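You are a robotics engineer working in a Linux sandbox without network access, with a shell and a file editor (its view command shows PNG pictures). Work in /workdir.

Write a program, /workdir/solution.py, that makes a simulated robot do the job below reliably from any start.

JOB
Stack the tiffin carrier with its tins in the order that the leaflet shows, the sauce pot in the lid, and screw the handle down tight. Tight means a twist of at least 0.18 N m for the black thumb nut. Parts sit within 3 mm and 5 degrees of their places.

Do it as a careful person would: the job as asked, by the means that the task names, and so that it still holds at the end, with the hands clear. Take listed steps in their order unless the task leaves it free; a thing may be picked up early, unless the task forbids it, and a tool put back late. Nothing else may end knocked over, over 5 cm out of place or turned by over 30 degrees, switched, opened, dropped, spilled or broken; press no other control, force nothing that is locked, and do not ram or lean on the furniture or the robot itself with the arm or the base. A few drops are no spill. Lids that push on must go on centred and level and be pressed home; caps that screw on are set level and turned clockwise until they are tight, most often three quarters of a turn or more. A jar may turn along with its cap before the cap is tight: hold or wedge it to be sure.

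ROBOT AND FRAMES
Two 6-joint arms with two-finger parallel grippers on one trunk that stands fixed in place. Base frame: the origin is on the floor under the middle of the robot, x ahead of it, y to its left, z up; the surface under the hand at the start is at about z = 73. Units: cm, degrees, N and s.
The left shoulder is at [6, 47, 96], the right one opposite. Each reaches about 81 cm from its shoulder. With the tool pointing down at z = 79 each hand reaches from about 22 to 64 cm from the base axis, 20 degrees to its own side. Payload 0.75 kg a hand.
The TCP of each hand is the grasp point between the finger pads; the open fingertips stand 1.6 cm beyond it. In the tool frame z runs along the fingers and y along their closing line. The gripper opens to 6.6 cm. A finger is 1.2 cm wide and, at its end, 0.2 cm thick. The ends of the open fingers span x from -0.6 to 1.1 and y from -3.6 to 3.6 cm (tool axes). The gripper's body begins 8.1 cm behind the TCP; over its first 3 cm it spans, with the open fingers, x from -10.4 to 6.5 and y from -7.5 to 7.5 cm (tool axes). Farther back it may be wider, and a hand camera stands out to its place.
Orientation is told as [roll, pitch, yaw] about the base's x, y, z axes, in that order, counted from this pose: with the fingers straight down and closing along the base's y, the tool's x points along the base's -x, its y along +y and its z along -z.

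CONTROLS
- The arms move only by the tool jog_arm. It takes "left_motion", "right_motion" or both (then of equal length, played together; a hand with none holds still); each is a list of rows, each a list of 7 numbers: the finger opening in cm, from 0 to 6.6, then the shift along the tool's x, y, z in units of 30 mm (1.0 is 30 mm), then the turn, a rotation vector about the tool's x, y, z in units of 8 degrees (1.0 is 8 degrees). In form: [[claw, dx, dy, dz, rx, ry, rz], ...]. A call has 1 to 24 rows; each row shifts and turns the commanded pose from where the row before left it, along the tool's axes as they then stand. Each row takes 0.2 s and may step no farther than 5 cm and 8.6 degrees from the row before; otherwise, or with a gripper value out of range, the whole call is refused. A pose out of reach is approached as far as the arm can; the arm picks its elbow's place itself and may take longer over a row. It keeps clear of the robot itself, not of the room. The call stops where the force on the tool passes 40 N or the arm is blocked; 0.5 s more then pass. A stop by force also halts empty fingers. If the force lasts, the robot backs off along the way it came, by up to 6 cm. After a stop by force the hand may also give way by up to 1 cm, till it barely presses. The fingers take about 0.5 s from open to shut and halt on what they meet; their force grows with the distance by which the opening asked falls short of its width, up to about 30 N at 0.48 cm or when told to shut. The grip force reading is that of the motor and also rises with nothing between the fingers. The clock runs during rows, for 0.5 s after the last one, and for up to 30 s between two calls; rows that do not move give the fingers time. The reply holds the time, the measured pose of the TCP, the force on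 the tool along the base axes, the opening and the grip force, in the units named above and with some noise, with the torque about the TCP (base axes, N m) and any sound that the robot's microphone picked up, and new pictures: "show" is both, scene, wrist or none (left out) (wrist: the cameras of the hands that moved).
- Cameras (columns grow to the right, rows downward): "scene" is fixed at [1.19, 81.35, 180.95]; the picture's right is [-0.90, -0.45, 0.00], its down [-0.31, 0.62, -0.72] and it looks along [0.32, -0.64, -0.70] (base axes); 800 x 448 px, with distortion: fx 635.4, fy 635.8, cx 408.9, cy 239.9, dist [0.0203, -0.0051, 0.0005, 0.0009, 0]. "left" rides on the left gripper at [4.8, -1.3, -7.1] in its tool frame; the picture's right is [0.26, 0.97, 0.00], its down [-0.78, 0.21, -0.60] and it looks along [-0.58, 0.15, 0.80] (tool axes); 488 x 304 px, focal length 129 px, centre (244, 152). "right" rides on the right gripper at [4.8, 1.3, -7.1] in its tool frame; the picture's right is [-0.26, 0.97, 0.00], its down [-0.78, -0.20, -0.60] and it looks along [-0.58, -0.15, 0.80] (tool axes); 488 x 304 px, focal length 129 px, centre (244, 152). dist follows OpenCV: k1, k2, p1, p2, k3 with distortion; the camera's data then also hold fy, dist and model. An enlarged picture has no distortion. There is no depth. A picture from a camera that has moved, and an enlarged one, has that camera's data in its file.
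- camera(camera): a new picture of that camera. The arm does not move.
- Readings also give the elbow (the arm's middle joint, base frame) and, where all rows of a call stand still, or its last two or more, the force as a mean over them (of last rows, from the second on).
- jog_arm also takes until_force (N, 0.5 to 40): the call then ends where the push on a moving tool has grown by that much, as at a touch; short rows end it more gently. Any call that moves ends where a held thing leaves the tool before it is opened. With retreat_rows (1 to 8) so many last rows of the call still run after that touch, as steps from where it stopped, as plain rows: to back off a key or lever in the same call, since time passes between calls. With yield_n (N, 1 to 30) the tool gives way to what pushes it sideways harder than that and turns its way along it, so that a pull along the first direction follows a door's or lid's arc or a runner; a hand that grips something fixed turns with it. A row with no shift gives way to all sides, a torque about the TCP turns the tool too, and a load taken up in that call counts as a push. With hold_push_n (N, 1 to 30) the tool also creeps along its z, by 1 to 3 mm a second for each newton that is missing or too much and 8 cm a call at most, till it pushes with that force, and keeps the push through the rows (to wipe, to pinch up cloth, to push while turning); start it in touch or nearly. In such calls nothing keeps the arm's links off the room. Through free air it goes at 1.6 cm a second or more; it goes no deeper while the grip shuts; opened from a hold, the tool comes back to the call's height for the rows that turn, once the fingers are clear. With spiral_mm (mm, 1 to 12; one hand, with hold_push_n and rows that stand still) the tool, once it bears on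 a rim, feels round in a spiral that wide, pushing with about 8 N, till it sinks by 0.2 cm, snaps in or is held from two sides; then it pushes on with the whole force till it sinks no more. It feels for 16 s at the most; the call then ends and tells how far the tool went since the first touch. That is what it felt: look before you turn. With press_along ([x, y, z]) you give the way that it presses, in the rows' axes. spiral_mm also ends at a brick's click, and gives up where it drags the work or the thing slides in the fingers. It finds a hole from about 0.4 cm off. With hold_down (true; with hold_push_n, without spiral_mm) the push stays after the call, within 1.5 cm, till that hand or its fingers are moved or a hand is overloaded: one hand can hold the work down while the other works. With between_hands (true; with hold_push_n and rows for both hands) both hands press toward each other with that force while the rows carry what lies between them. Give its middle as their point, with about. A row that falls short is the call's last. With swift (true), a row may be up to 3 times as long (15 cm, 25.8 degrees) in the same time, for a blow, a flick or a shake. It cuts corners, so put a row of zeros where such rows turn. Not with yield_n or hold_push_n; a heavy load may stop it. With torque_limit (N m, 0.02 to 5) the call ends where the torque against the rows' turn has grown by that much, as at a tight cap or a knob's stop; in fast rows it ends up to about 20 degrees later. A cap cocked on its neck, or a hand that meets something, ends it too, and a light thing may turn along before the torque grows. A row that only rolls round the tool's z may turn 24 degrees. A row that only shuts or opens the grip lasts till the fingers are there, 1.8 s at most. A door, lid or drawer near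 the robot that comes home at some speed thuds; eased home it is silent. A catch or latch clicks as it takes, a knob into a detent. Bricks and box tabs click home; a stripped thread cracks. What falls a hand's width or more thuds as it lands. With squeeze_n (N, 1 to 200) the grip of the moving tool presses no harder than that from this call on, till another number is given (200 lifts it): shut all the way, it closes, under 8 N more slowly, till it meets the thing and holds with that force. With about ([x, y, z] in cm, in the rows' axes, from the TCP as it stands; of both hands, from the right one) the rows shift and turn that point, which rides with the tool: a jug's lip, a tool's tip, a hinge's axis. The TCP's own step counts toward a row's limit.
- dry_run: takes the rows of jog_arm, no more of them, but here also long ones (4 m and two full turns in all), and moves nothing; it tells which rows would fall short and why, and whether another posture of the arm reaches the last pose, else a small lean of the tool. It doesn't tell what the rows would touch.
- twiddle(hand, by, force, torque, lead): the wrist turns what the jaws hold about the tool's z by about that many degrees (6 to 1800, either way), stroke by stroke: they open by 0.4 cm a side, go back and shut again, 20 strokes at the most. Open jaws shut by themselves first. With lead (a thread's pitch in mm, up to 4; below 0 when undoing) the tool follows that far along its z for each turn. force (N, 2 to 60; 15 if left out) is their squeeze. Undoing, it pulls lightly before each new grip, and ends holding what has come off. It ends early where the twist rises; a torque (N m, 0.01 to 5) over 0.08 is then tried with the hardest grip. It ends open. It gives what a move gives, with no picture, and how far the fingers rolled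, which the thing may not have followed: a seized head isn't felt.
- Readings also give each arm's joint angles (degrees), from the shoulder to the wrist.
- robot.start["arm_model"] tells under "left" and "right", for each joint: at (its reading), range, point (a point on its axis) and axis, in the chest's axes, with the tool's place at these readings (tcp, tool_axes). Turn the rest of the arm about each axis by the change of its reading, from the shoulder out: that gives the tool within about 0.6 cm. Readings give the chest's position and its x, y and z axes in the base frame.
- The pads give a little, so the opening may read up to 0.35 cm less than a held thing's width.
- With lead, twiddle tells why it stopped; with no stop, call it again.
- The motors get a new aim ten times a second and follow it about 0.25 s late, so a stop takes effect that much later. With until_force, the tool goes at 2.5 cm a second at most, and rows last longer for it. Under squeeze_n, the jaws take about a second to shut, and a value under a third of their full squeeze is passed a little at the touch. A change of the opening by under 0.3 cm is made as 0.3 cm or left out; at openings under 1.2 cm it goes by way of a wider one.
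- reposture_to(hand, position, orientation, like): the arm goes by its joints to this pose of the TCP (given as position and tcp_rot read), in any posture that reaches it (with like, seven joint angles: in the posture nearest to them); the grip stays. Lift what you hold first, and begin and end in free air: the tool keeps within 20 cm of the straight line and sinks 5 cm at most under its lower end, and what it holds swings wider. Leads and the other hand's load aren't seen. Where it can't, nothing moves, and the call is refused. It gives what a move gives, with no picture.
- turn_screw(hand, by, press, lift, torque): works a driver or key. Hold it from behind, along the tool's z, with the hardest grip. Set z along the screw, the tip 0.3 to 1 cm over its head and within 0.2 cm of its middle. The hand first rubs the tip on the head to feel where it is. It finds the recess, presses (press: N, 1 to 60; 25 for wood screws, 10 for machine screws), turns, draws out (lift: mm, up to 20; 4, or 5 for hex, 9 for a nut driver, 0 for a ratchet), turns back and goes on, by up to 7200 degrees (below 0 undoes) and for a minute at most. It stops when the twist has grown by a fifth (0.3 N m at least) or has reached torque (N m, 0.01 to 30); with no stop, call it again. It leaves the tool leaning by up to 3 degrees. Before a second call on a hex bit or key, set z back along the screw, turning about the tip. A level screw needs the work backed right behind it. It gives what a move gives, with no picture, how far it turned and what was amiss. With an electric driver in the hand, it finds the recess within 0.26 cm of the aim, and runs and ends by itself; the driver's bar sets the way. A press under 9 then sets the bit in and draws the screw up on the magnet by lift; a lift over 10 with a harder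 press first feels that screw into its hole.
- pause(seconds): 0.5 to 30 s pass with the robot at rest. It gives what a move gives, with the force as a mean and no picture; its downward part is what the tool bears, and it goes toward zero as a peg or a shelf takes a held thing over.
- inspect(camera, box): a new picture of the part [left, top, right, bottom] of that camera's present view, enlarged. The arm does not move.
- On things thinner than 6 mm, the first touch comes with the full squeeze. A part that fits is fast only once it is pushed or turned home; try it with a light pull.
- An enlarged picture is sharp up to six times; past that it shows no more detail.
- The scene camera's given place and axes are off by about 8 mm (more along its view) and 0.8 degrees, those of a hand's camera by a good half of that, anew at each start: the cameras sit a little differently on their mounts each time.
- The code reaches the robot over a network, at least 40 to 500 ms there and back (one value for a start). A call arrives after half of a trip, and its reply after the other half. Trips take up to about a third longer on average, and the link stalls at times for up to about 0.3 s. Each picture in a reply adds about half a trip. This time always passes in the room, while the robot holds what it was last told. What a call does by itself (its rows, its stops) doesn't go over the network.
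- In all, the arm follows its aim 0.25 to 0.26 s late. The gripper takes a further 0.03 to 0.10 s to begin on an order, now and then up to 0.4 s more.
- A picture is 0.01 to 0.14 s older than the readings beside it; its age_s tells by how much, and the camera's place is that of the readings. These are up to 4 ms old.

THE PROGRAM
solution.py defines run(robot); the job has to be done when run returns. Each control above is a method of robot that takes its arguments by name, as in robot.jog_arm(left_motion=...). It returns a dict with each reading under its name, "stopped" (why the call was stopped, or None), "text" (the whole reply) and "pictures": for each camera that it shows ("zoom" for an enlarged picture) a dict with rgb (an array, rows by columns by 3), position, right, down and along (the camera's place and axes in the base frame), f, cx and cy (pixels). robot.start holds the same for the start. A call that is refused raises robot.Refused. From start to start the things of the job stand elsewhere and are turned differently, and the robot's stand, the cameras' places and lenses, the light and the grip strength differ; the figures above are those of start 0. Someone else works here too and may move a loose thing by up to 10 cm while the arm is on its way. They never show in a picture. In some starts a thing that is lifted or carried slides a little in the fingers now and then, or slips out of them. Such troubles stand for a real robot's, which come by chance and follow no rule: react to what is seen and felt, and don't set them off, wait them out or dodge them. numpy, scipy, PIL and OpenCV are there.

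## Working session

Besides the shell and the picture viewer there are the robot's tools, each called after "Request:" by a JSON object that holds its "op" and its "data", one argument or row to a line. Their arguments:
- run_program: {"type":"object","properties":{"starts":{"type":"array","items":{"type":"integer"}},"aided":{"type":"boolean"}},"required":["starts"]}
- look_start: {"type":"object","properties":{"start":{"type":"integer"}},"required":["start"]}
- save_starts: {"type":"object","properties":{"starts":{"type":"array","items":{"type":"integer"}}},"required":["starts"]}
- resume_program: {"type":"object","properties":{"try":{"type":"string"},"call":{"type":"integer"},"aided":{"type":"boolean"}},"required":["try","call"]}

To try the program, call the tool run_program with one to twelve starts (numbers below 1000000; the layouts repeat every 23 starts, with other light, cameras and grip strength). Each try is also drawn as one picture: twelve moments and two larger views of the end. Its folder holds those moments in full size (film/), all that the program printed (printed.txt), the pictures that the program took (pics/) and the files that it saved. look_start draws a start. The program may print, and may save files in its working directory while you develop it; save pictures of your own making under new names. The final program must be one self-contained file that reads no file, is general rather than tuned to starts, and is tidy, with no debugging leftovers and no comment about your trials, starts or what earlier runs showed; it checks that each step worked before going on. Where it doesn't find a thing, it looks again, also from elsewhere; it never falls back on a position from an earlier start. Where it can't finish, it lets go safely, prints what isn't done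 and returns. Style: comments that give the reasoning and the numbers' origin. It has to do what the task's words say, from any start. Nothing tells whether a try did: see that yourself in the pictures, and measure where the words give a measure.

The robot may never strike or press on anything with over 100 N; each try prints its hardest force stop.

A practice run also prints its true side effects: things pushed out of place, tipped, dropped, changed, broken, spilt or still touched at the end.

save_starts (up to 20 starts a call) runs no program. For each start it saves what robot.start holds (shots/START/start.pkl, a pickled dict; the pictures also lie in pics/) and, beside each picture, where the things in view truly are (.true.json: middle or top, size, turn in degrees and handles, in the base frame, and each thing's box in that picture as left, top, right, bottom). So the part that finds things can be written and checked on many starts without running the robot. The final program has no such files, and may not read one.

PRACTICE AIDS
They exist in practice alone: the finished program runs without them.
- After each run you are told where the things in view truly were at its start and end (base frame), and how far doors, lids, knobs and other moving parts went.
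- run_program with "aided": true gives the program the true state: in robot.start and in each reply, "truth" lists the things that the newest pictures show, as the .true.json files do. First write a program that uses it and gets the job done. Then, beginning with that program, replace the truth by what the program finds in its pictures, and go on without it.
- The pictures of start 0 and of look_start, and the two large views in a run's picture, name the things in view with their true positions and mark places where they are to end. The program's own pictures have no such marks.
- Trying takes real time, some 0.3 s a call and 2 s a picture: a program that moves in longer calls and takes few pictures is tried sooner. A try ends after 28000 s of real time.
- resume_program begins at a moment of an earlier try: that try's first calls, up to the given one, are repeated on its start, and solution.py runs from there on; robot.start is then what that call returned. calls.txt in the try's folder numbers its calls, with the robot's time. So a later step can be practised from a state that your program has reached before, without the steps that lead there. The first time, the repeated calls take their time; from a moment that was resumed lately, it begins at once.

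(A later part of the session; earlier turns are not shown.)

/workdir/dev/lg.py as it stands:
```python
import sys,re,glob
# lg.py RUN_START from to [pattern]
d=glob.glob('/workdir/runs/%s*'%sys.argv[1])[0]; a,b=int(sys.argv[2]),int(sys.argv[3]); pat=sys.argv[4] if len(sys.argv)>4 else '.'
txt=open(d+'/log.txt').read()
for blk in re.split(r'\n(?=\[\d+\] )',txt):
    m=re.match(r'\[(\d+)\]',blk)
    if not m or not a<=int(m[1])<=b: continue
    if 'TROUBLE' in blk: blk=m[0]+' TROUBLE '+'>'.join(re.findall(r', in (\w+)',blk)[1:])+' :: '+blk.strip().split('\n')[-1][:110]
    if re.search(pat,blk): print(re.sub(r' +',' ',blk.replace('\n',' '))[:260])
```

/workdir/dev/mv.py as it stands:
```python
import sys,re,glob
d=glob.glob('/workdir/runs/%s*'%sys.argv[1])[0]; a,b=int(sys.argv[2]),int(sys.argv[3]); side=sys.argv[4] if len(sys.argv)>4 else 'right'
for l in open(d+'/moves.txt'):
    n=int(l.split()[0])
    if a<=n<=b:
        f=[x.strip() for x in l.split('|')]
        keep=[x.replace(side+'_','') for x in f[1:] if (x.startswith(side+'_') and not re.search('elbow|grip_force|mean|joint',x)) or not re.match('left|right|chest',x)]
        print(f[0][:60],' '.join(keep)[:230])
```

```bash
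cd /workdir; ls runs | tail -14; for s in 120 121 122 123 124 127 128 130 131; do echo == $s; python dev/lg.py 051_start$s 0 3000 'TROUBLE' | cut -c1-230; done
```

```text
049_start104
050_start113
051_start120
051_start121
051_start122
051_start123
051_start124
051_start125
051_start126
051_start127
051_start128
051_start129
051_start130
051_start131
== 120
[438] TROUBLE fit_next>fetch>relocate>g>pick>still_suits>confirm :: <run_path>.Lost: the pot is not where it was
== 121
[252] TROUBLE fit_next>thread>line_up>check_hold :: <run_path>.Trouble: the red tin has slid too far in the fingers
== 122
[208] TROUBLE fit_next>thread>line_up>check_hold :: <run_path>.Trouble: the red tin has slid too far in the fingers
[311] TROUBLE fit_next>fetch>g>pick>settle>move>follow>send :: <run_path>.Stopped: the right arm stopped: stopped in row 6 (right hand): the held thing left the tool; the co
[727] TROUBLE fit_next>bed>g>observe>look :: <run_path>.Lost: the frame is not where it was
== 123
[50] TROUBLE fit_next>set_up>put>travel>follow>send :: <run_path>.Stopped: the right arm stopped: stopped in row 8 (right hand): the held thing left the tool; the co
[231] TROUBLE fit_next>fetch>g>pick>settle>move>follow>send :: <run_path>.Stopped: the right arm stopped: stopped in row 5 (right hand): the held thing left the tool; the co
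== 124
[156] TROUBLE fit_next>fetch>g>pick>settle>move>follow>send :: <run_path>.Stopped: the right arm stopped: stopped in row 2 (right hand): the held thing left the tool; the co
== 127
[93] TROUBLE fit_next>fetch>g>pick>still_suits>confirm :: <run_path>.Lost: the green tin is not where it was
[110] TROUBLE fit_next>fetch>g>pick>close_on>grip>send :: <run_path>.Stopped: the right arm stopped: stopped in row 1 (right hand): the force on the tool passed its lim
== 128
[71] TROUBLE fit_next>approach>travel>follow>send :: <run_path>.Stopped: the right arm stopped: stopped in row 4 (right hand): the held thing left the tool; the co
== 130
[395] TROUBLE fit_next>thread :: <run_path>.Trouble: the white tin would not go on
== 131
[547] TROUBLE fit_next>approach>travel>follow>send :: <run_path>.Stopped: the right arm stopped: stopped in row 21 (right hand): the held thing left the tool; the c
```

```bash
cd /workdir; python dev/lg.py 051_start127 0 150 | cut -c1-200 | grep -v "^\[[0-9]*\] search\|^\[2[0-9]\] found" | tail -60; python dev/mv.py 051_start127 100 116 right
```

```text
[36] found green tin [ 40.48 -30.29 73.8 ] h82.6 t0.1 [0.94 0.93 0.94 0.83 0.7 0.81 0.86 0.75 0.8 ]
[36] found red tin [58.83 14.05 73.78] h89.9 t0.2 [0.85 0.93 0.83 0.88 0.98 0.81 0.82 0.88 0.89 0.75]
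[36] found white tin [ 56.44 -45.02 73.8 ] h88.9 t0.0 [0.74 0.79 0.92 0.83 0.82 0.91 0.82 1. 1. ]
[36] found yellow tin [40.84 15.32 73.81] h7.5 t0.0 [0.88 1. 0.76 0.95 0.87 0.93 0.93 0.82 0.9 ]
[36] found lid [53.67 33.96 73.77] h115.7 t0.0 [0.85 0.83 0.87 0.82 0.86 0.87 0.87 0.86 0.7 ]
[36] found frame [52.78 -6.52 73.8 ] h89.8 t0.1 [0.95 0.92 0.97 0.9 0.95 0.88 0.97 0.93 1. ]
[36] found pot [33.61 35.36 74.18] h-2.7 t2.5 [0.92 0.9 1. 0.92 0.93]
[36] found handle [56.43 51.76 73.1 ] h-1.1 t13.8 [0.48]
[36] found handle [ 40.78 -50.7 73.89] h1.6 t87.9 [0.87 0.84 0.84 0.69 0.87 0.95]
[39] leaflet ('green', 'red', 'white', 'yellow') 0.84 ('red', 'white', 'yellow', 'green') 0.6
[39] work place [ 49.17 -18.93 73.8 ] h113.0 t0.0 1.0
[39] relocate nut 1 right [ 43.79 -43.62 73.8 ] h45.0 t0.0 1.0 False
[42] examined [ 72.99 -51.08 -71.72 -47.36 -53.2 -43.88 -42.07 -33.47 -48.15 8.18]
[42] confirm nut 1 0.88 moved 0.12 [ 62.62 -21.44 73.79] h2.7 t0.0
[46] examined [ 74.42 -43.59 -53.48 -30.02 -51.59 -53.47 -42.73 -43.24 -42.03 9.97]
[46] confirm nut 1 0.84 moved 0.03 [ 62.64 -21.46 73.8 ] h11.8 t0.0
[52] at nut 1 [-0.01 0.04 -0.1 0.12 -0.05 0.05] [ 6.7 2.4 -3.6]
[53] shut 2.44 2.6 [-0.07 -0.01 -0.26 -0.01 0.1 0.05]
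[55] track nut 1 0.96 [0.93 0.88] [-0.15 -0.05 0.07 0.28 -0.24 -0.06]
[58] track nut 1 1.0 [1. 0.96] [-0.01 0. 0.01 0.07 -0.12 -0.02]
[60] put nut 1 [ 0.11 -0.01 0.11 -0.03 -0.17 -0.2 ] [-3.8 1.3 3. ]
[65] examined [ 73.17 -62.98 -57.99 -61.37 -40.83 -34.86 -51.83 -43.49 -43.87 8.38]
[65] confirm nut 1 0.85 moved 0.17 [ 43.59 -43.77 73.79] h43.6 t0.0
[65] work place [ 48.16 -17.94 73.8 ] h114.6 t0.0 1.0
[68] confirm frame 0.91 moved 0.11 [52.77 -6.54 73.81] h89.8 t0.1
[70] confirm frame 0.91 moved 0.07 [52.77 -6.54 73.82] h89.8 t0.1
[77] at frame [ 0.12 -0.07 0.25 -0.11 -0.24 -0.04] [ 8.4 7.3 -1. ]
[78] shut 0.55 0.6 [ 0.14 0.06 0.17 -0.22 -0.34 0.14]
[81] track frame 0.88 [0.83 0.85] [ 0.03 -0.03 -0. 2.03 -0.34 0.04]
[83] track frame 0.89 [0.16 0.73] [-0.96 -0.04 0.28 2.75 -4.52 7.07]
[87] put frame [-0.15 0.15 -0.24 -0.03 0.04 -0.06] [ 0.1 -0.3 0.8]
[91] confirm frame 0.92 moved 1.25 [ 48.96 -17.39 73.81] h111.5 t0.0
[93] confirm failed green tin 0.22
[93] found green tin [49.61 23.46 73.8 ] h128.4 t0.0 [0.57]
[93] TROUBLE fit_next>fetch>g>pick>still_suits>confirm :: <run_path>.Lost: the green tin is not where it was
[99] found green tin [ 46.48 -30.81 72.9 ] h90.6 t3.6 [0.89]
[101] confirm green tin 0.77 moved 0.19 [ 46.6 -30.85 73.37] h90.8 t1.2
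[103] confirm green tin 0.86 moved 0.14 [ 46.68 -30.86 73.63] h90.8 t0.8
[109] at green tin [-0.15 0.12 -0.12 0.09 0.23 0.62] [-6.8 -5.8 27. ]
[110] TROUBLE fit_next>fetch>g>pick>close_on>grip>send :: <run_path>.Stopped: the right arm stopped: stopped in row 1 (right hand): the force on the tool passed its lim
[117] confirm green tin 0.82 moved 1.04 [ 47. -30.88 73.79] h86.8 t0.1
[119] confirm green tin 0.91 moved 0.23 [ 46.94 -30.82 73.79] h87.2 t0.0
[122] at green tin [-0.12 -0.02 -0.04 -0.12 0.28 -0.1 ] [ 4.6 0.8 -2.6]
[123] shut 0.28 0.26 [-0.13 -0.07 -0.05 -0.21 0.39 -0.31]
[125] track green tin 0.87 [0.78 0.84] [-0.01 -0.05 -0.09 0.34 -0.15 -0.43]
[130] confirm frame 0.9 moved 0.11 [ 48.96 -17.36 73.8 ] h111.5 t0.1
[133] look [0.8 0.91]
[135] track green tin 0.93 [1.24 1.22 1.24] [ 0.02 -0.08 0.04 -0.57 -0.38 0.33]
[135] whole [0.91 0.92] [ 48.96 -17.43 73.8 ] h111.5 t0.0 [ 1.33 -0.54 14.74 1.33 -0.72 14.83]
[135] hold 2.83 0.84 28.87
[138] look [0.88 0.95]
[140] track green tin 0.94 [1.27 1.27 1.29] [-0.01 0.01 0. 0.14 0.2 0.11]
[140] whole [0.94 0.91] [ 48.91 -17.43 73.8 ] h111.4 t0.0 [ 0.65 -0.74 6.22 0.65 0.1 5.93]
[141] zooms [0.73 0.71 0.92] [ 48.95 -17.48 73.79] h111.6 t0.0 [ 0.81 -0.31 7.28 0.82 0.66 7.07] 0.25
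[142] trimmed [-0.23 0.17 7.77 -0.23 0.23 7.88]
[143] plunged [-0.31 0.67 -1.46 -0.31 0.7 -0.65]
[146] look [0.78 0.89]
[148] track green tin 0.89 [1.23 1.27 1.27] [ 0.02 -0.02 0.01 0.22 -0.21 0.02]
[148] whole [0.93 0.85] [ 48.89 -17.51 73.77] h111.5 t0.1 [ -0.6 0.14 -13.61 -0.6 -0.18 -12.81]
[149] zooms [0.77 0.77 0.95] [ 48.9 -17.48 73.77] h111.5 t0.3 [ -0.52 0.46 -13.93 -0.52 0.06 -13.45] 1.28
100 jog_arm time: 185.0 position: [41.72, -30.58, 82.22] tcp_rot: [4.1, -2.1, 87.5] ft_force: [2.9, 1.2, -1.1] ft_torque: [-0.08, 0.07, 0.05] finger_gap: 6.57
102 jog_arm time: 186.9 position: [41.13, -30.63, 79.61] tcp_rot: [2.2, -0.3, 88.1] ft_force: [1.4, 1.1, 1.7] ft_torque: [-0.03, 0.12, -0.01] finger_gap: 2.56
104 jog_arm time: 188.5 position: [41.19, -30.71, 78.36] tcp_rot: [0.0, -1.2, 88.1] ft_force: [1.9, 1.1, 2.3] ft_torque: [-0.02, 0.11, -0.02] finger_gap: 2.56
105 jog_arm time: 189.9 position: [41.12, -30.84, 77.46] tcp_rot: [0.2, -0.7, 87.9] ft_force: [-4.2, -1.9, 5.4] ft_torque: [0.0, 0.14, -0.03] finger_gap: 2.53
106 jog_arm time: 190.8 position: [41.14, -30.84, 77.45] tcp_rot: [0.2, -0.7, 87.8] ft_force: [-7.6, -5.0, 10.8] ft_torque: [-0.13, -0.04, -0.03] finger_gap: 2.51
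107 jog_arm time: 191.7 position: [41.22, -30.86, 77.47] tcp_rot: [0.3, -1.1, 87.7] ft_force: [-10.4, -6.2, 20.4] ft_torque: [-0.34, -0.04, -0.04] finger_gap: 2.45
108 jog_arm time: 192.7 position: [41.29, -30.8, 77.44] tcp_rot: [0.1, -0.8, 87.4] ft_force: [-13.0, -7.9, 19.5] ft_torque: [-0.13, -0.18, -0.12] finger_gap: 2.41
109 jog_arm time: 193.6 position: [41.34, -30.8, 77.43] tcp_rot: [-0.1, -0.8, 87.4] ft_force: [-6.8, -5.8, 27.0] ft_torque: [-0.39, -0.06, -0.24] finger_gap: 2.42
110 jog_arm time: 194.6 position: [41.38, -30.56, 77.46] tcp_rot: [-0.6, -1.1, 89.2] ft_force: [-3.2, -2.0, 5.6] ft_torque: [-0.05, -0.18, 0.03] finger_gap: 0.49 stops so far: 1, the hardest at 40 N stopped in row 1 (right hand): the force on the tool pa
111 jog_arm time: 195.9 position: [41.38, -30.55, 77.47] tcp_rot: [-0.6, -1.2, 89.1] ft_force: [-1.2, 0.5, 1.9] ft_torque: [-0.03, 0.02, 0.04] finger_gap: 0.52 stops so far: 1, the hardest at 40 N
112 jog_arm time: 197.3 position: [41.39, -30.55, 77.47] tcp_rot: [-0.6, -1.2, 89.1] ft_force: [-1.4, -0.7, 0.8] ft_torque: [-0.05, 0.02, 0.0] finger_gap: 0.53 stops so far: 1, the hardest at 40 N
113 jog_arm time: 198.8 position: [41.45, -30.63, 77.51] tcp_rot: [-0.7, -1.0, 89.1] ft_force: [-0.3, -0.9, 0.6] ft_torque: [0.01, 0.01, -0.03] finger_gap: 1.53 stops so far: 1, the hardest at 40 N
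114 jog_arm time: 200.2 position: [41.28, -30.61, 80.23] tcp_rot: [-0.3, -1.1, 89.1] ft_force: [0.3, 0.2, -4.5] ft_torque: [0.06, -0.11, 0.01] finger_gap: 1.53 stops so far: 1, the hardest at 40 N
115 reposture_to time: 201.1 position: [41.22, -29.98, 80.26] tcp_rot: [-0.8, -1.6, 91.0] ft_force: [-0.1, 0.6, -1.0] ft_torque: [-0.07, 0.13, 0.01] finger_gap: 1.53 stops so far: 1, the hardest at 40 N
116 jog_arm time: 202.9 position: [40.73, -30.63, 81.48] tcp_rot: [0.7, -0.8, 88.5] ft_force: [2.0, 0.8, -3.1] ft_torque: [0.1, -0.09, -0.03] finger_gap: 6.55 stops so far: 1, the hardest at 40 N
```

```bash
cd /workdir; python dev/lg.py 051_start122 680 770 | cut -c1-200 | tail -60
```

```text
[680] caught [0.37 0.37 0.88 0.88 0.45 0.35] [ 43.71 -13.33 89.88] h-42.4 t0.1
[682] look [0.77 0.7 ]
[684] whole [0.81 0.83] [ 42.02 -14.72 73.8 ] h120.7 t0.0 [ -6.26 42.58 -25.23 -0.21 0.7 -23.92]
[686] zooms [0.79 0.73 0.61 0.73] [ 42.03 -14.67 73.79] h121.0 t0.0 [ -6.29 42.51 -24.38 -0.24 0.65 -23.36] 0.99
[686] sits handle [-6.29 42.51 0.62 -0.24 0.65 1.64] 0.99
[686] SAVED installed pot
[688] look [0.74 0.66]
[690] whole [0.81 0.83] [ 42.01 -14.74 73.8 ] h120.8 t0.0 [ -6.21 42.61 -25.3 -0.18 0.83 -23.79]
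[692] zooms [0.73 0.72 0.63 0.7 ] [ 42.03 -14.69 73.79] h121.1 t0.0 [ -6.25 42.54 -24.34 -0.23 0.78 -23.38] 0.95
[692] sits handle [-6.25 42.54 0.66 -0.23 0.78 1.62] 0.95
[695] look [0.74 0.69]
[697] gauge 0.93 [ 42.1 -14.63 73.8 ] h121.2 t0.0 [ 0.49 -0.85 7.43]
[702] take nut [-0.03 -0.04 0.05 -0.17 0.07 0.07] [1.7 2.9 1.7]
[705] pull [ 0.6 0.6 -5. ]
[706] pull [ 1.1 1. -4.8]
[707] pull [ 0.9 1.6 -5.5]
[708] pull [-0.3 1.3 -4.1]
[709] pull [ 0.4 0.7 -3. ]
[710] pull [ 0.8 1. -3.6]
[712] look [0.75 0.67]
[713] track nut 1 0.97 [1.38 1.34 1.35] [-0.07 -0.04 0.11 0.17 -0.14 0. ]
[713] whole [0.93 0.97] [ 42.11 -14.57 73.77] h121.0 t0.6 [-0.15 0.92 6.57]
[714] zooms [0.8 0.75] [ 42.27 -14.59 73.77] h121.2 t0.9 [ 0.52 -0.29 7.52] 0.88
[714] relocate nut 1 right [29.79 -2.38 73.8 ] h45.0 t0.0 0.0 False
[717] track nut 1 0.95 [0.92 0.94] [-0.01 0. 0.03 0.14 -0.47 1.62]
[719] put nut 1 [-0.02 -0.1 0.03 -0.26 0.11 0.13] [-3.6 -6.2 2.3]
[724] examined [ 66.99 -36.67 -58.36 -47.78 -56.42 -54.02 -52.1 -56.79 -48.9 6.35]
[724] confirm nut 1 0.83 moved 0.05 [29.82 -2.29 73.8 ] h47.9 t0.0
[727] look [0.76]
[727] look [0.74]
[727] TROUBLE fit_next>bed>g>observe>look :: <run_path>.Lost: the frame is not where it was
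[736] search frame 0.39 [ 56. -11.75 73.8 ] h80.0 t0.0
[738] search frame 0.37 [58.25 -3.5 73.8 ] h52.0 t0.0
[740] search frame 0.96 [ 42. -14.5 73.8] h120.0 t0.0
[740] found frame [ 42.01 -14.57 73.8 ] h120.5 t0.1 [0.77 0.77]
[743] look [0.75 0.72]
[745] whole [0.9 0.8] [ 42.01 -14.72 73.8 ] h121.2 t0.0 [ -5.87 42.09 -24.96 -0.16 1.4 -23.92]
[746] zooms [0.73 0.78 0.71] [ 42.01 -14.63 73.79] h121.2 t0.1 [ -5.82 42.05 -24.56 0.14 0.47 -23.99] 0.72
[746] sits handle [-5.82 42.05 0.44 0.14 0.47 1.01] 0.72
[750] at handle [ 0.07 0.02 0.08 0.12 -0.17 0.02] [ 1.1 1.8 -1.4]
[751] shut 1.68 1.64 [-0.01 0.13 -0.11 0.26 -0.03 0.23]
[755] look [0.81 0.75]
[757] track handle 0.94 [1.22 1.26 1.25] [ 0.1 0.12 -0.07 -0.02 -0.33 0.39]
[757] whole [0.83 0.93] [ 42.03 -14.66 73.8 ] h120.8 t0.0 [ 2.01 -1.74 16.97 2.01 -1.93 16.55]
[757] hold 5.0 0.66 39.25
[760] look [0.78 0.76]
[762] track handle 0.93 [1.3 1.27 1.28] [ 0. -0.01 0.03 0.04 0.14 0.09]
[762] whole [0.85 0.92] [ 42.04 -14.61 73.8 ] h120.7 t0.0 [-0.38 0.37 7.35 -0.38 -0.16 7.97]
[763] zooms [0.76 0.75 0.63] [ 41.99 -14.58 73.79] h120.8 t0.1 [-0.36 0. 6.9 -0.36 -0.54 8.12] 0.62
[765] trimmed [ 0.09 -0.24 7. 0.1 0.03 8.42]
[766] plunged [ 0.2 -0.86 -2.28 0.2 -1.1 -1.55]
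[769] look [0.79 0.8 ]
```

```bash
cd /workdir; python dev/lg.py 051_start130 230 470 | cut -c1-190 | grep -v "look\|whole" | tail -90
```

```text
[234] track red tin 0.92 [1.27 1.28 1.27] [ 0. 0.04 -0.07 -0.04 -0.2 0.32]
[235] zooms [0.82 0.66 0.87] [ 45.98 -15.37 73.77] h121.2 t0.7 [ 0.8 1.36 -15.87 0.83 3.93 -14.25] 0.88
[244] track red tin 0.93 [1.03 1.34 1.35] [ 0.02 0. 0.06 0.75 -3.23 0.17]
[245] seated None [ 0.1 -0.47 0.88 0.12 -0.87 -1.39] [-4.6 -3.3 0.8]
[252] zooms [0.9 0.87 0.87] [ 46.04 -15.26 73.81] h121.1 t0.1 [ 0.44 -0.23 -118.06 0.44 -0.84 -119.2 ] 0.56
[252] sits red tin [ 0.44 -0.23 0.14 0.44 -0.84 -1. ] 0.56
[252] SAVED installed red tin
[254] confirm white tin 0.97 moved 0.1 [ 54. -37.83 73.81] h89.8 t0.0
[256] confirm white tin 0.99 moved 0.07 [ 53.99 -37.82 73.81] h89.8 t0.0
[259] at white tin [-0.08 0.07 0.02 0.1 0.21 -0.07] [-1.9 -1.5 1.8]
[260] shut 0.28 0.26 [-0.07 0.08 0.07 0.21 0.13 -0.47]
[262] track white tin 0.98 [0.4 0.94] [ 0.23 -0.01 -0. 0.15 0.29 2.9 ]
[265] confirm frame 0.73 moved 0.56 [ 46.07 -14.98 73.79] h121.9 t0.0
[270] track white tin 0.98 [1.35 1.34 1.37] [-0. 0. 0.01 -0.11 -0.1 -0.05]
[270] hold 3.46 0.32 36.74
[276] track white tin 0.98 [1.34 1.35 1.2 ] [-0. 0. 0.01 0.04 0.12 0.06]
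[277] zooms [0.67 0.72 0.96] [ 45.88 -14.82 73.8 ] h121.2 t0.1 [-1.03 -1.14 7.32 -1.03 -1.81 6.76] 0.19
[284] trimmed [ 0.35 0.23 8.71 0.37 -0. 6.37]
[285] plunged [ 0.32 -0.21 1.17 0.33 -0.58 -1.01]
[290] track white tin 0.88 [0.59 1.18 1.04] [ 0.03 -0.06 -0.5 4.33 1.72 0.91]
[291] zooms [0.64 0.84 0.77] [ 45.76 -14.67 73.89] h121.5 t0.7 [-0.51 0.65 -2.04 -0.5 0.1 -0.65] 4.4
[298] track white tin 0.97 [0.43 1.2 1.2 ] [-0.03 0.06 0.46 -4.35 -0.26 -0.27]
[298] hold 3.51 0.57 36.71
[303] track white tin 0.99 [1.31 1.29 1.33] [-0. 0.01 0.02 0.27 0.17 -0.09]
[304] zooms [0.69 0.78 0.97] [ 45.85 -14.83 73.8 ] h120.8 t0.1 [-1.85 1.82 7.44 -1.8 -1.96 6.89] 1.05
[313] trimmed [-0.32 0.04 7.73 -0.29 -0.07 4.78]
[314] plunged [-1.84 0.21 -0.26 -1.83 0.45 -2.47]
[319] track white tin 0.96 [0.82 1.24 1. ] [ 0.01 0.04 -0.38 4.37 0.71 0.13]
[320] zooms [0.67 0.81 0.9 ] [ 45.74 -14.98 73.79] h121.1 t1.8 [-3.43 -0.39 0.21 -3.41 1.64 -1.69] 2.8
[326] track white tin 0.98 [0.67 1.28 1.06] [-0.01 -0.01 0.38 -3.57 -0.04 -0.08]
[326] hold 3.49 0.64 36.54
[332] track white tin 0.99 [1.28 1.33 1.31] [-0. 0.01 0.01 0.05 0.12 -0.06]
[333] zooms [0.7 0.77 0.97] [ 45.86 -14.76 73.8 ] h120.4 t0.1 [-1.44 2.52 6.43 -1.4 -0.6 6.47] 0.53
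[341] trimmed [ 0. -0.48 8.27 0.01 -0.41 6.48]
[342] plunged [-0.09 0.75 0.04 -0.09 0.91 -0.99]
[347] track white tin 0.86 [0.52 1.17 1.1 ] [-0. -0.03 -0.38 4.4 1.57 1.29]
[348] zooms [0.67 0.82 0.75] [ 45.78 -14.43 73.9 ] h119.6 t1.0 [-3.08 0.82 -4.31 -3.07 1.81 -2.33] 4.24
[354] track white tin 0.98 [0.67 1.21 1.23] [ 0.01 0.03 0.37 -4.23 -1.03 -0.74]
[354] hold 3.5 0.62 36.71
[359] track white tin 0.99 [1.35 1.34 1.32] [-0. 0. 0.01 -0.02 -0. -0.1 ]
[360] zooms [0.67 0.74 0.96] [ 45.76 -14.72 73.8 ] h119.5 t0.0 [ 0.4 2.44 5.97 0.48 -2.25 4.62] 0.9
[363] trimmed [0.11 0.22 5.29 0.13 0.16 2.86]
[364] plunged [ 0.24 0.22 0.76 0.26 0.22 -1.31]
[369] track white tin 0.98 [0.64 1.29 1.1 ] [ 0.01 0.04 -0.43 5.09 1.07 0.04]
[370] zooms [0.67 0.83 0.9 ] [ 45.75 -14.63 73.86] h118.9 t0.3 [-0.55 -0.5 -1.16 -0.55 -0.26 -0.57] 4.04
[378] track white tin 0.99 [0.58 1.25 1.09] [-0.01 -0.02 0.43 -4.64 -0.09 0. ]
[378] hold 3.6 1.2 36.59
[383] track white tin 0.98 [1.3 1.32 1.19] [-0. 0.02 0. 0.11 0.05 -0.1 ]
[384] zooms [0.66 0.72 0.98] [ 45.85 -14.92 73.79] h120.3 t0.1 [ 0.54 1.33 6.45 0.57 -1.46 5.1 ] 0.78
[387] trimmed [-0.17 0.37 7.47 -0.15 -0.19 5.25]
[388] plunged [-0.9 -0.02 0.06 -0.89 -0.51 -1.7 ]
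[393] track white tin 0.89 [0.6 1.19 1.01] [ 0.05 -0.07 -0.31 2.51 1.51 1.24]
[394] zooms [0.68 0.78 0.84] [ 45.76 -14.69 73.9 ] h120.3 t1.0 [-2.71 -0.6 -2.84 -2.71 0.28 -1.66] 2.95
[395] TROUBLE fit_next>thread :: <run_path>.Trouble: the white tin would not go on
[400] relocate white tin right [ 52.05 -35.77 73.8 ] h90.0 t0.0 0.0 False
[403] track white tin 0.99 [0.3 0.91] [-0.06 0.08 0.34 -2.7 -0.4 -0.9 ]
[406] put white tin [ 0.01 -0.07 -0.12 -0.25 0.02 0.37] [-2.3 -1.1 2.1]
[410] confirm white tin 0.96 moved 0.06 [ 52.05 -35.76 73.81] h89.5 t0.0
[411] confirm white tin 0.94 moved 0.04 [ 52.05 -35.76 73.81] h89.5 t0.1
[413] confirm white tin 0.96 moved 0.04 [ 52.05 -35.78 73.82] h89.5 t0.1
[415] at white tin [ 0.03 0. -0.08 -0.09 -0.08 -0.2 ] [ 1.8 -0.5 1.1]
[416] shut 0.28 0.26 [ 0.02 0.04 -0.01 -0.08 0.02 -0.19]
[418] track white tin 0.99 [0.44 0.93] [0.21 0.1 0.03 0.12 0.17 2.5 ]
[421] confirm frame 0.74 moved 1.28 [ 45.82 -15.03 73.79] h120.5 t0.1
[426] track white tin 0.98 [1.33 1.36 1.35] [-0. 0.01 0. -0.16 -0.06 -0. ]
[426] hold 3.41 0.24 36.71
[432] track white tin 0.96 [1.31 1.32 1.32] [-0. 0.01 -0.01 -0.13 -0.07 0. ]
[433] zooms [0.65 0.66 0.96] [ 45.94 -15.27 73.79] h120.1 t0.0 [0.76 0.87 5.95 0.76 1.81 6.18] 0.38
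[437] trimmed [-0.18 -0.19 6.17 -0.17 -0.37 7.6 ]
[438] plunged [ 0.44 -0.12 -5.28 0.45 -0.37 -3.39]
[443] track white tin 0.98 [1.38 1.37 1.27] [-0.01 0.01 -0.02 0.53 0.39 0.05]
[444] zooms [0.83 0.83 0.97] [ 45.94 -15.24 73.75] h120.0 t0.3 [ -0.34 -0.06 -12.5 -0.32 0.07 -10.08] 1.32
[451] track white tin 0.96 [1.41 1.37 1.35] [-0.01 0.01 0.06 0.83 -2.09 -0.11]
[452] seated None [-0.3 0.62 0.59 -0.3 0.89 0.18] [-5.3 -5.6 -0.4]
[459] zooms [0.98 0.94 0.92] [ 46.08 -15.1 73.8 ] h119.9 t0.1 [ -0.54 0.18 -81.6 -0.54 0.37 -81.79] 0.09
[459] sits white tin [-0.54 0.18 0.6 -0.54 0.37 0.41] 0.09
[459] SAVED installed white tin
[463] confirm yellow tin 0.92 moved 0.14 [35.19 -3.42 73.81] h90.1 t0.1
[466] confirm yellow tin 0.99 moved 0.05 [35.19 -3.43 73.81] h90.1 t0.1
[469] at yellow tin [-0.04 0.01 -0.06 -0.07 0.1 -0.07] [-0.7 0.9 1.3]
[470] shut 0.28 0.26 [-0.01 -0.02 -0.03 -0.07 0.06 -0.97]
```

```bash
cd /workdir; cat dev/m.py; python dev/lg.py 051_start122 600 684 | cut -c1-190 | grep -v "look\|whole" | tail -50; ls runs/051_start130/rep | sed -n '/^02[6-9]/p' | grep png | tr '\n' ' '
```

```text
import sys,glob,cv2,numpy as np
# m.py run_dir [ncols width] patterns...
d=glob.glob('/workdir/runs/'+sys.argv[1]+'*')[0];nc=int(sys.argv[2]);w=int(sys.argv[3]);fs=[]
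for p in sys.argv[4:]: fs+=sorted(glob.glob(f'{d}/{p}' if '/' in p else f'{d}/rep/{p.zfill(4) if p.isdigit() else p}*.png'))
ims=[]
for f in fs:
    i=cv2.imread(f);i=cv2.resize(i,(w,int(i.shape[0]*w/i.shape[1])),interpolation=cv2.INTER_AREA if w<i.shape[1] else cv2.INTER_CUBIC);cv2.putText(i,f.split('/')[-1][:-4],(3,14),0,.5,(0,0,255),1);ims.append(i)
H=max(i.shape[0] for i in ims);o=np.zeros((H*((len(ims)+nc-1)//nc),w*nc,3),np.uint8)
for k,a in enumerate(ims): o[k//nc*H:k//nc*H+a.shape[0],k%nc*w:k%nc*w+w]=a
cv2.imwrite('/workdir/pics/a.png',o);print(len(fs))
[601] track handle 0.95 [1.31 1.31 1.31] [ 0.02 0.05 -0.09 0.23 -0.27 -0.36]
[601] hold 5.0 1.02 40.0
[606] track handle 0.93 [1.27 1.25 1.28] [-0. -0.01 0.04 -0.12 0.28 0.17]
[606] zooms [0.74 0.72] [ 42.18 -14.55 73.79] h121.4 t0.1 [ 1.86 0.61 7.39 1.87 -0.69 6.57] 0.56
[614] trimmed [-0.21 -0.44 7.31 -0.21 -0.43 7.99]
[615] plunged [-0.53 -1.85 -2.61 -0.53 -1.88 -2.57]
[620] track handle 0.95 [1.3 1.31 1.33] [-0.01 -0.04 0.14 0.68 1.06 0.39]
[620] zooms [0.79 0.84] [ 42.17 -14.61 73.77] h121.4 t0.3 [ -0.12 -1.11 -13.2 -0.08 -1.43 -16.7 ] 2.05
[622] seated None [-0.49 -0.03 0.88 -0.48 0.15 0.48] [-4.4 -3. 0.5]
[630] zooms [0.75 0.76 0.7 0.79] [ 42.22 -14.54 73.8 ] h121.5 t0.0 [ -0.63 -0.97 -24.32 -0.62 0.63 -23.85] 0.14
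[630] sits handle [-0.63 -0.97 0.68 -0.62 0.63 1.15] 0.14
[630] SAVED installed handle
[634] examined [ 70.45 -52.42 -37.56 -55.59 -44. -33.37 -46.36 -41.19 -59.9 7.62]
[634] confirm nut 1 0.85 moved 0.25 [ 36.17 -52.15 73.79] h0.1 t0.0
[637] examined [ 67.5 -50.24 -49.93 -53.18 -47.57 -66.3 -49. -59.78 -50.73 3.29]
[637] confirm nut 1 0.82 moved 0.02 [ 36.19 -52.16 73.8 ] h2.1 t0.0
[641] at nut 1 [-0.06 0.05 0.09 -0.09 0.07 -0.17] [ 0.1 -0.7 1.5]
[642] shut 2.47 2.6 [-0.05 0.01 0.11 -0.18 0.12 -0.47]
[644] track nut 1 0.95 [0.91 0.94] [ 0.02 -0.01 0.06 -0.19 -0.2 -0.44]
[647] confirm frame 0.85 moved 0.05 [ 42.23 -14.51 73.8 ] h121.4 t0.0
[650] caught [0.91 0.91 0.91 0.92 0.33 0.43] [ 42.1 -14.52 89.95] h-59.2 t0.4
[655] zooms [0.81 0.8 0.71] [ 42.12 -14.52 73.8 ] h120.5 t0.1 [ -0.15 0.26 -24.09 -0.15 -0.77 -24.5 ] 0.31
[655] sits handle [-0.15 0.26 0.91 -0.15 -0.77 0.5 ] 0.31
[659] track nut 1 0.94 [1.41 1.4 1.41] [-0.07 0. 0.11 -0.25 0.18 0.06]
[659] hold 0.97 0.12 34.16
[664] track nut 1 0.94 [1.41 1.39 1.41] [-0.03 -0.01 0.06 -0.18 0. 0. ]
[665] zooms [0.97 0.77] [ 42.11 -14.5 73.8 ] h120.7 t0.0 [-0.06 2.04 7.75] 0.87
[667] trimmed [-0.24 0.16 8.13]
[668] plunged [-0.62 0.62 -1.6 ]
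[674] track nut 1 0.92 [1.33 1.35 1.33] [-0.04 -0.01 0.07 -0.47 -0.17 -1.76]
[675] zooms [0.9 0.78] [ 42.19 -14.55 73.77] h121.0 t0.5 [ -0.53 -0.39 -10.59] 2.14
[680] caught [0.37 0.37 0.88 0.88 0.45 0.35] [ 43.71 -13.33 89.88] h-42.4 t0.1
0262_right.png 0265_left.png 0267_left.png 0268_right.png 0269_zoom.png 0270_zoom.png 0273_left.png 0274_right.png 0275_zoom.png 0276_zoom.png 0277_zoom.png 0287_left.png 0288_right.png 0289_zoom.png 0290_zoom.png 0291_zoom.png 0295_left.png 0296_right.png 0297_zoom.png 0298_zoom.png 
```

```bash
cd /workdir; python dev/m.py 051_start122 4 488 648 649 650 657 662 663 671 672 673 678 679 680; cp pics/a.png pics/b.png; python dev/mv.py 051_start122 655 680 right | cut -c1-200; python dev/m.py 051_start130 4 488 273 274 275 276 277 287 289 290 291 431 432 433
```

```text
11
656 jog_arm time: 1002.3 position: [38.41, -8.36, 96.04] tcp_rot: [0.9, 0.2, 78.4] ft_force: [4.2, 5.9, 1.4] ft_torque: [-0.11, 0.14, 0.02] finger_gap: 2.42
660 jog_arm time: 1005.5 position: [38.35, -8.69, 94.97] tcp_rot: [0.7, 0.8, 78.3] ft_force: [2.7, 2.1, 2.1] ft_torque: [-0.05, 0.13, 0.02] finger_gap: 2.42
661 jog_arm time: 1006.5 position: [38.14, -8.6, 95.22] tcp_rot: [0.8, 1.1, 78.4] ft_force: [-5.4, -5.9, -2.7] ft_torque: [0.13, -0.03, -0.03] finger_gap: 2.42
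666 jog_arm time: 1010.6 position: [38.29, -8.37, 95.24] tcp_rot: [0.5, 0.5, 78.4] ft_force: [-0.3, -0.4, 0.1] ft_torque: [-0.08, 0.13, -0.02] finger_gap: 2.42
667 jog_arm time: 1011.6 position: [38.28, -8.53, 95.26] tcp_rot: [0.4, 0.9, 78.4] ft_force: [-1.5, -1.4, -2.6] ft_torque: [0.16, -0.06, 0.03] finger_gap: 2.42
668 jog_arm time: 1012.5 position: [38.28, -8.55, 94.29] tcp_rot: [1.0, 1.9, 78.4] ft_force: [-2.9, -2.4, 2.6] ft_torque: [-0.14, 0.09, -0.04] finger_gap: 2.42
669 jog_arm time: 1014.5 position: [38.3, -8.55, 93.91] tcp_rot: [-1.8, 1.7, 8.5] ft_force: [-4.5, -5.9, -1.7] ft_torque: [0.14, -0.13, -0.02] finger_gap: 2.42
670 jog_arm time: 1016.5 position: [38.3, -8.53, 93.9] tcp_rot: [1.1, 2.2, 78.1] ft_force: [-2.6, -2.8, -0.5] ft_torque: [0.03, 0.02, -0.01] finger_gap: 2.42
671 jog_arm time: 1017.6 position: [38.32, -8.49, 93.42] tcp_rot: [0.9, 2.0, 78.1] ft_force: [1.5, 2.2, 2.9] ft_torque: [-0.07, 0.12, 0.01] finger_gap: 2.42
676 jog_arm time: 1022.6 position: [38.31, -8.55, 93.31] tcp_rot: [0.9, 2.2, 78.2] ft_force: [0.5, 1.2, 1.5] ft_torque: [-0.09, 0.12, -0.01] finger_gap: 3.43
677 jog_arm time: 1024.0 position: [38.27, -8.61, 96.4] tcp_rot: [1.0, 2.4, 78.2] ft_force: [0.6, 0.5, -3.7] ft_torque: [0.11, -0.04, 0.0] finger_gap: 3.43
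12
```

View /workdir/pics/b.png

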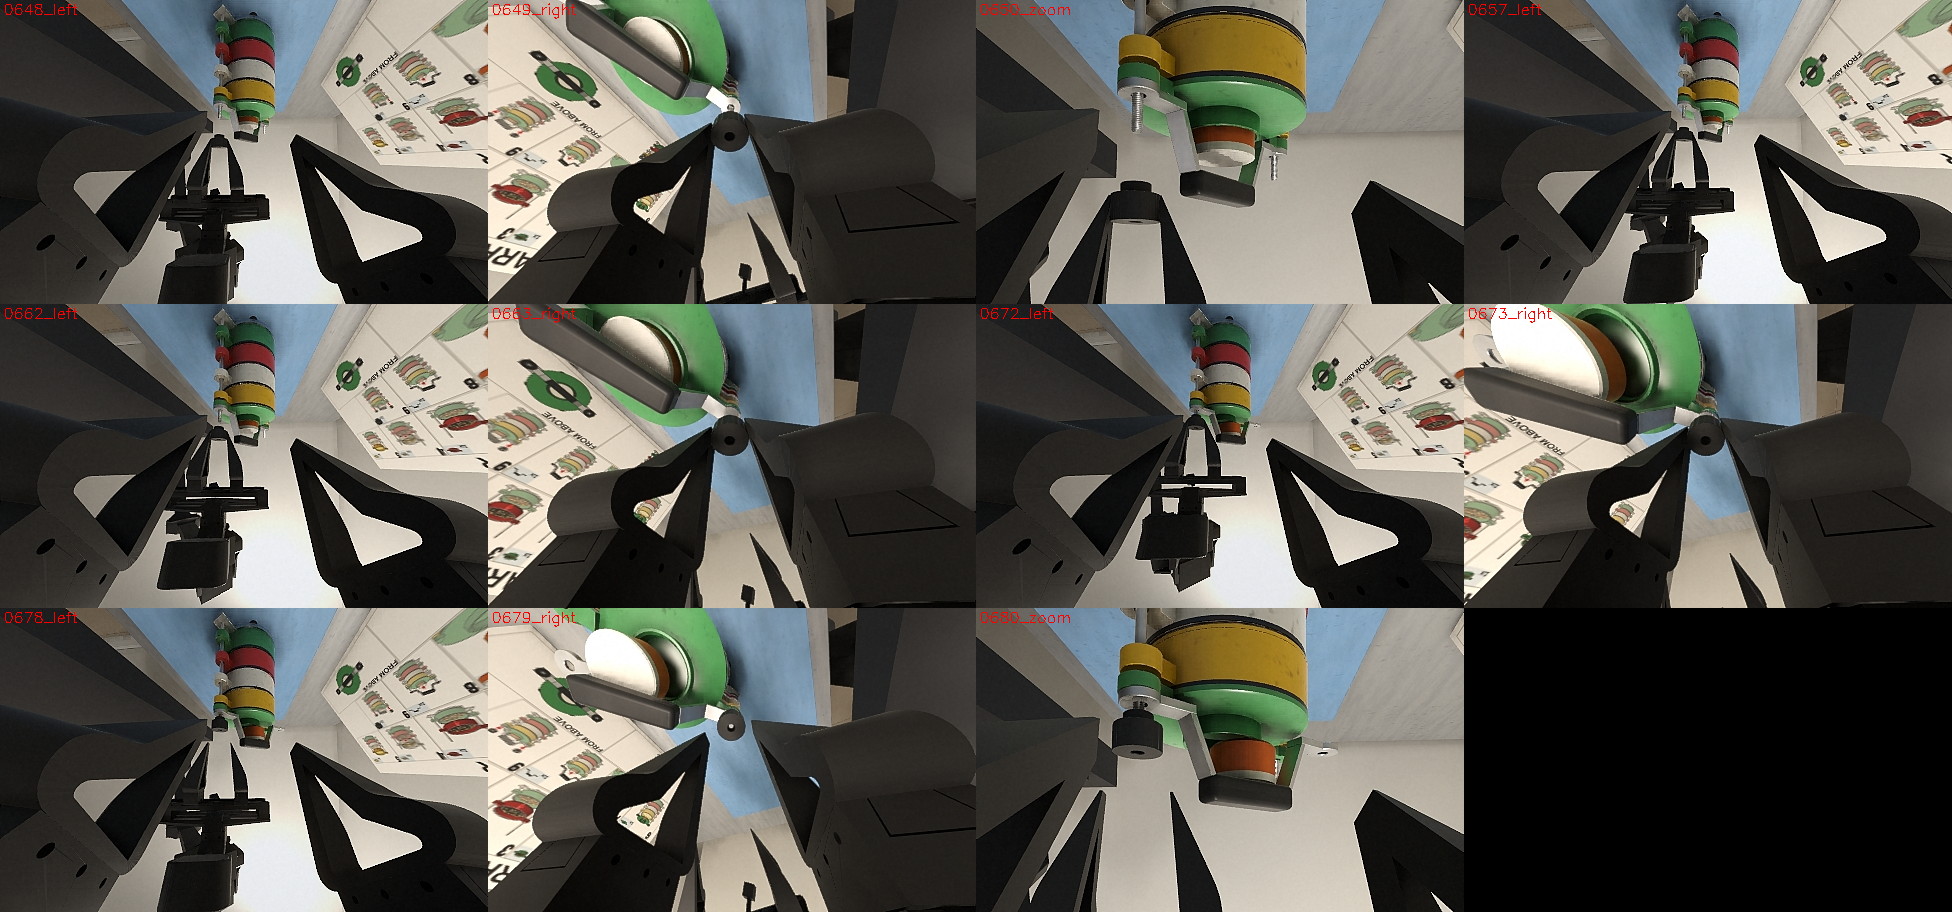

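View /workdir/pics/a.png

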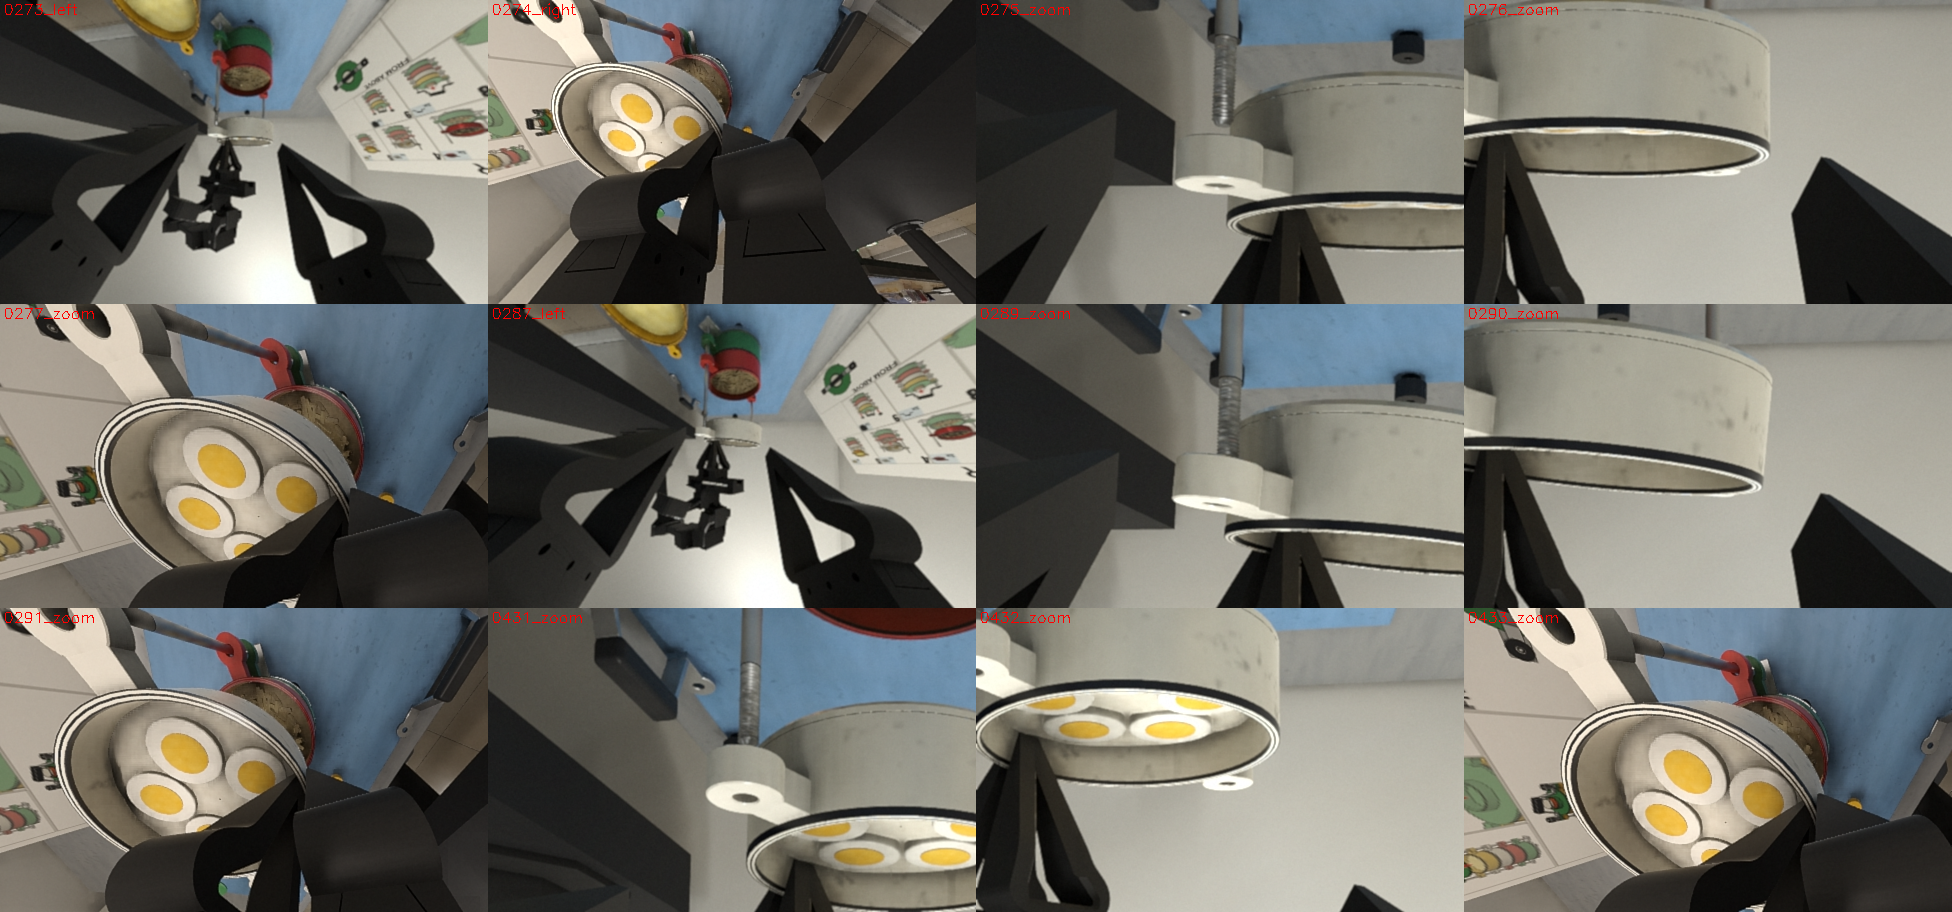

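```bash
cd /workdir; python dev/lg.py 051_start122 769 900 | cut -c1-170 | grep -v "look\|whole" | head -40; python dev/m.py 051_start122 4 488 680 683 684 685 686 741 742 744 745 753 754 756 759 767 768 778 779; ls runs/051_start122/rep | sed -n '/^07[4-9]/p' | grep png | tr '\n' ' '
```

```text
[771] track handle 0.93 [1.32 1.33 1.31] [ 0.01 -0.01 0.03 0.42 -0.39 0.14]
[772] zooms [0.8 0.82 0.77] [ 42.05 -14.7 73.78] h120.9 t0.5 [ 0.15 -0.45 -13.52 0.15 -0.69 -13.06] 1.72
[774] seated None [-1.25 0.7 1.18 -1.25 0.91 1.58] [3.2 2.2 9.5]
[782] zooms [0.72 0.79 0.78 0.82] [ 42.01 -14.6 73.8 ] h120.9 t0.0 [ -0.66 0.14 -23.99 -0.66 0.53 -23.94] 0.05
[782] sits handle [-0.66 0.14 1.01 -0.66 0.53 1.06] 0.05
[782] SAVED installed handle
[787] examined [ 50.47 -45.92 -45.81 -67.99 -55.48 -45.07 -35.49 -39.86 -47.52 2.78]
[787] confirm nut 1 0.74 moved 0.13 [29.92 -2.29 73.8 ] h50.4 t0.0
[790] examined [ 66.98 -55.87 -36.96 -41.53 -44.53 -33.5 -48.04 -47.05 -64.29 2.38]
[790] confirm nut 1 0.81 moved 0.01 [29.91 -2.28 73.8 ] h50.3 t0.0
[795] at nut 1 [-0.01 0.03 0.12 -0.15 0.14 -0.09] [1.5 1.8 2.6]
[796] shut 2.47 2.6 [ 0.01 0.04 0.14 -0.16 0.24 0.01]
[798] track nut 1 0.94 [0.91 0.89] [-0.03 -0.05 0.05 0.16 0.08 0.53]
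[802] confirm frame 0.79 moved 0.04 [ 42.02 -14.58 73.8 ] h120.8 t0.1
[805] caught [0.88 0.86 0.9 0.86 0.36 0.32] [ 41.95 -14.57 89.96] h-59.5 t0.4
[810] zooms [0.8 0.79 0.73] [ 41.98 -14.59 73.8 ] h120.3 t0.0 [ -0.76 0.8 -23.52 -0.76 -0.04 -24.22] 0.3
[810] sits handle [-0.76 0.8 1.48 -0.76 -0.04 0.78] 0.3
[814] track nut 1 0.92 [1.38 1.36 1.29] [-0.01 -0. 0.01 0.13 -0.55 0.25]
[814] hold 1.0 0.98 33.73
[818] track nut 1 0.91 [1.33 1.27 1.31] [-0.03 -0. 0.06 -0.31 0.1 0.02]
[819] zooms [0.88 0.78] [ 41.97 -14.52 73.8 ] h120.1 t0.1 [-0.4 1.25 5.71] 1.0
[820] trimmed [-0.12 -0.22 6.34]
[821] plunged [-0.23 -0.25 -3.99]
[827] track nut 1 0.88 [1.32 1.31 1.28] [-0.02 -0.01 0.05 0.27 -0.48 0.52]
[828] zooms [0.99 0.74] [ 41.79 -14.74 73.82] h119.3 t0.9 [ -0.65 0.99 -11.01] 2.35
[833] caught [0.85 0.84 0.85 0.86 0.33 0.41] [ 41.93 -14.56 89.92] h-59.4 t0.8
[838] zooms [0.82 0.81 0.79] [ 42. -14.6 73.79] h120.6 t0.1 [ -0.95 0.79 -23.99 -0.94 -0.4 -24. ] 0.08
[838] sits handle [-0.95 0.79 1.01 -0.94 -0.4 1. ] 0.08
[843] gauge 0.91 [ 42. -14.43 73.8 ] h120.8 t0.0 [-0.47 -0.08 6.74]
[851] take nut [ 0.03 0.06 -0.04 0.17 -0.07 0.13] [ 1.9 1.9 -0.2]
[853] stroke None 149.43 [0.12, 0.14, 0.02] [0.5 1.6 1. ] [5.91]
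[860] gauge 0.93 [ 41.91 -14.49 73.8 ] h121.9 t0.0 [ 0.06 -0.35 6.07]
[865] take nut [ 0.01 0.04 -0. 0.01 -0.11 0.03] [ 2.2 2. -1.1]
[867] stroke None 149.41 [-0.06, 0.18, 0.07] [4.3 4.6 1.8] [5.07 5.24]
[874] gauge 0.94 [ 41.87 -14.47 73.8 ] h122.6 t0.1 [-0.1 -0.24 5.22]
[877] take nut [ 0.01 -0.04 0.11 -0.12 0.01 0.05] [3.4 3.5 0.4]
[879] stroke None 149.32 [-0.01, 0.1, 0.05] [1.9 2.8 0.1] [4.24 4.41 4.39]
[886] gauge 0.95 [ 41.81 -14.45 73.8 ] h123.7 t0.0 [ 0.12 -0.13 4.45]
[890] take nut [ 0.05 -0.02 0.17 -0.29 -0.32 0.28] [-1.1 -0.6 -0.5]
[892] stroke None 149.6 [-0.02, -0.1, 0.02] [0.7 0. 1.2] [3.41 3.58 3.56 3.62]
14
0740_right.png 0742_left.png 0743_right.png 0744_zoom.png 0745_zoom.png 0746_zoom.png 0754_left.png 0755_right.png 0756_zoom.png 0757_zoom.png 0759_left.png 0760_right.png 0761_zoom.png 0762_zoom.png 0763_zoom.png 0768_left.png 0769_right.png 0770_zoom.png 0771_zoom.png 0772_zoom.png 0777_left.png 0778_right.png 0779_zoom.png 0780_zoom.png 0781_zoom.png 0782_zoom.png 0786_right.png 0787_zoom.png 0789_right.png 0790_zoom.png 0798_right.png 
```

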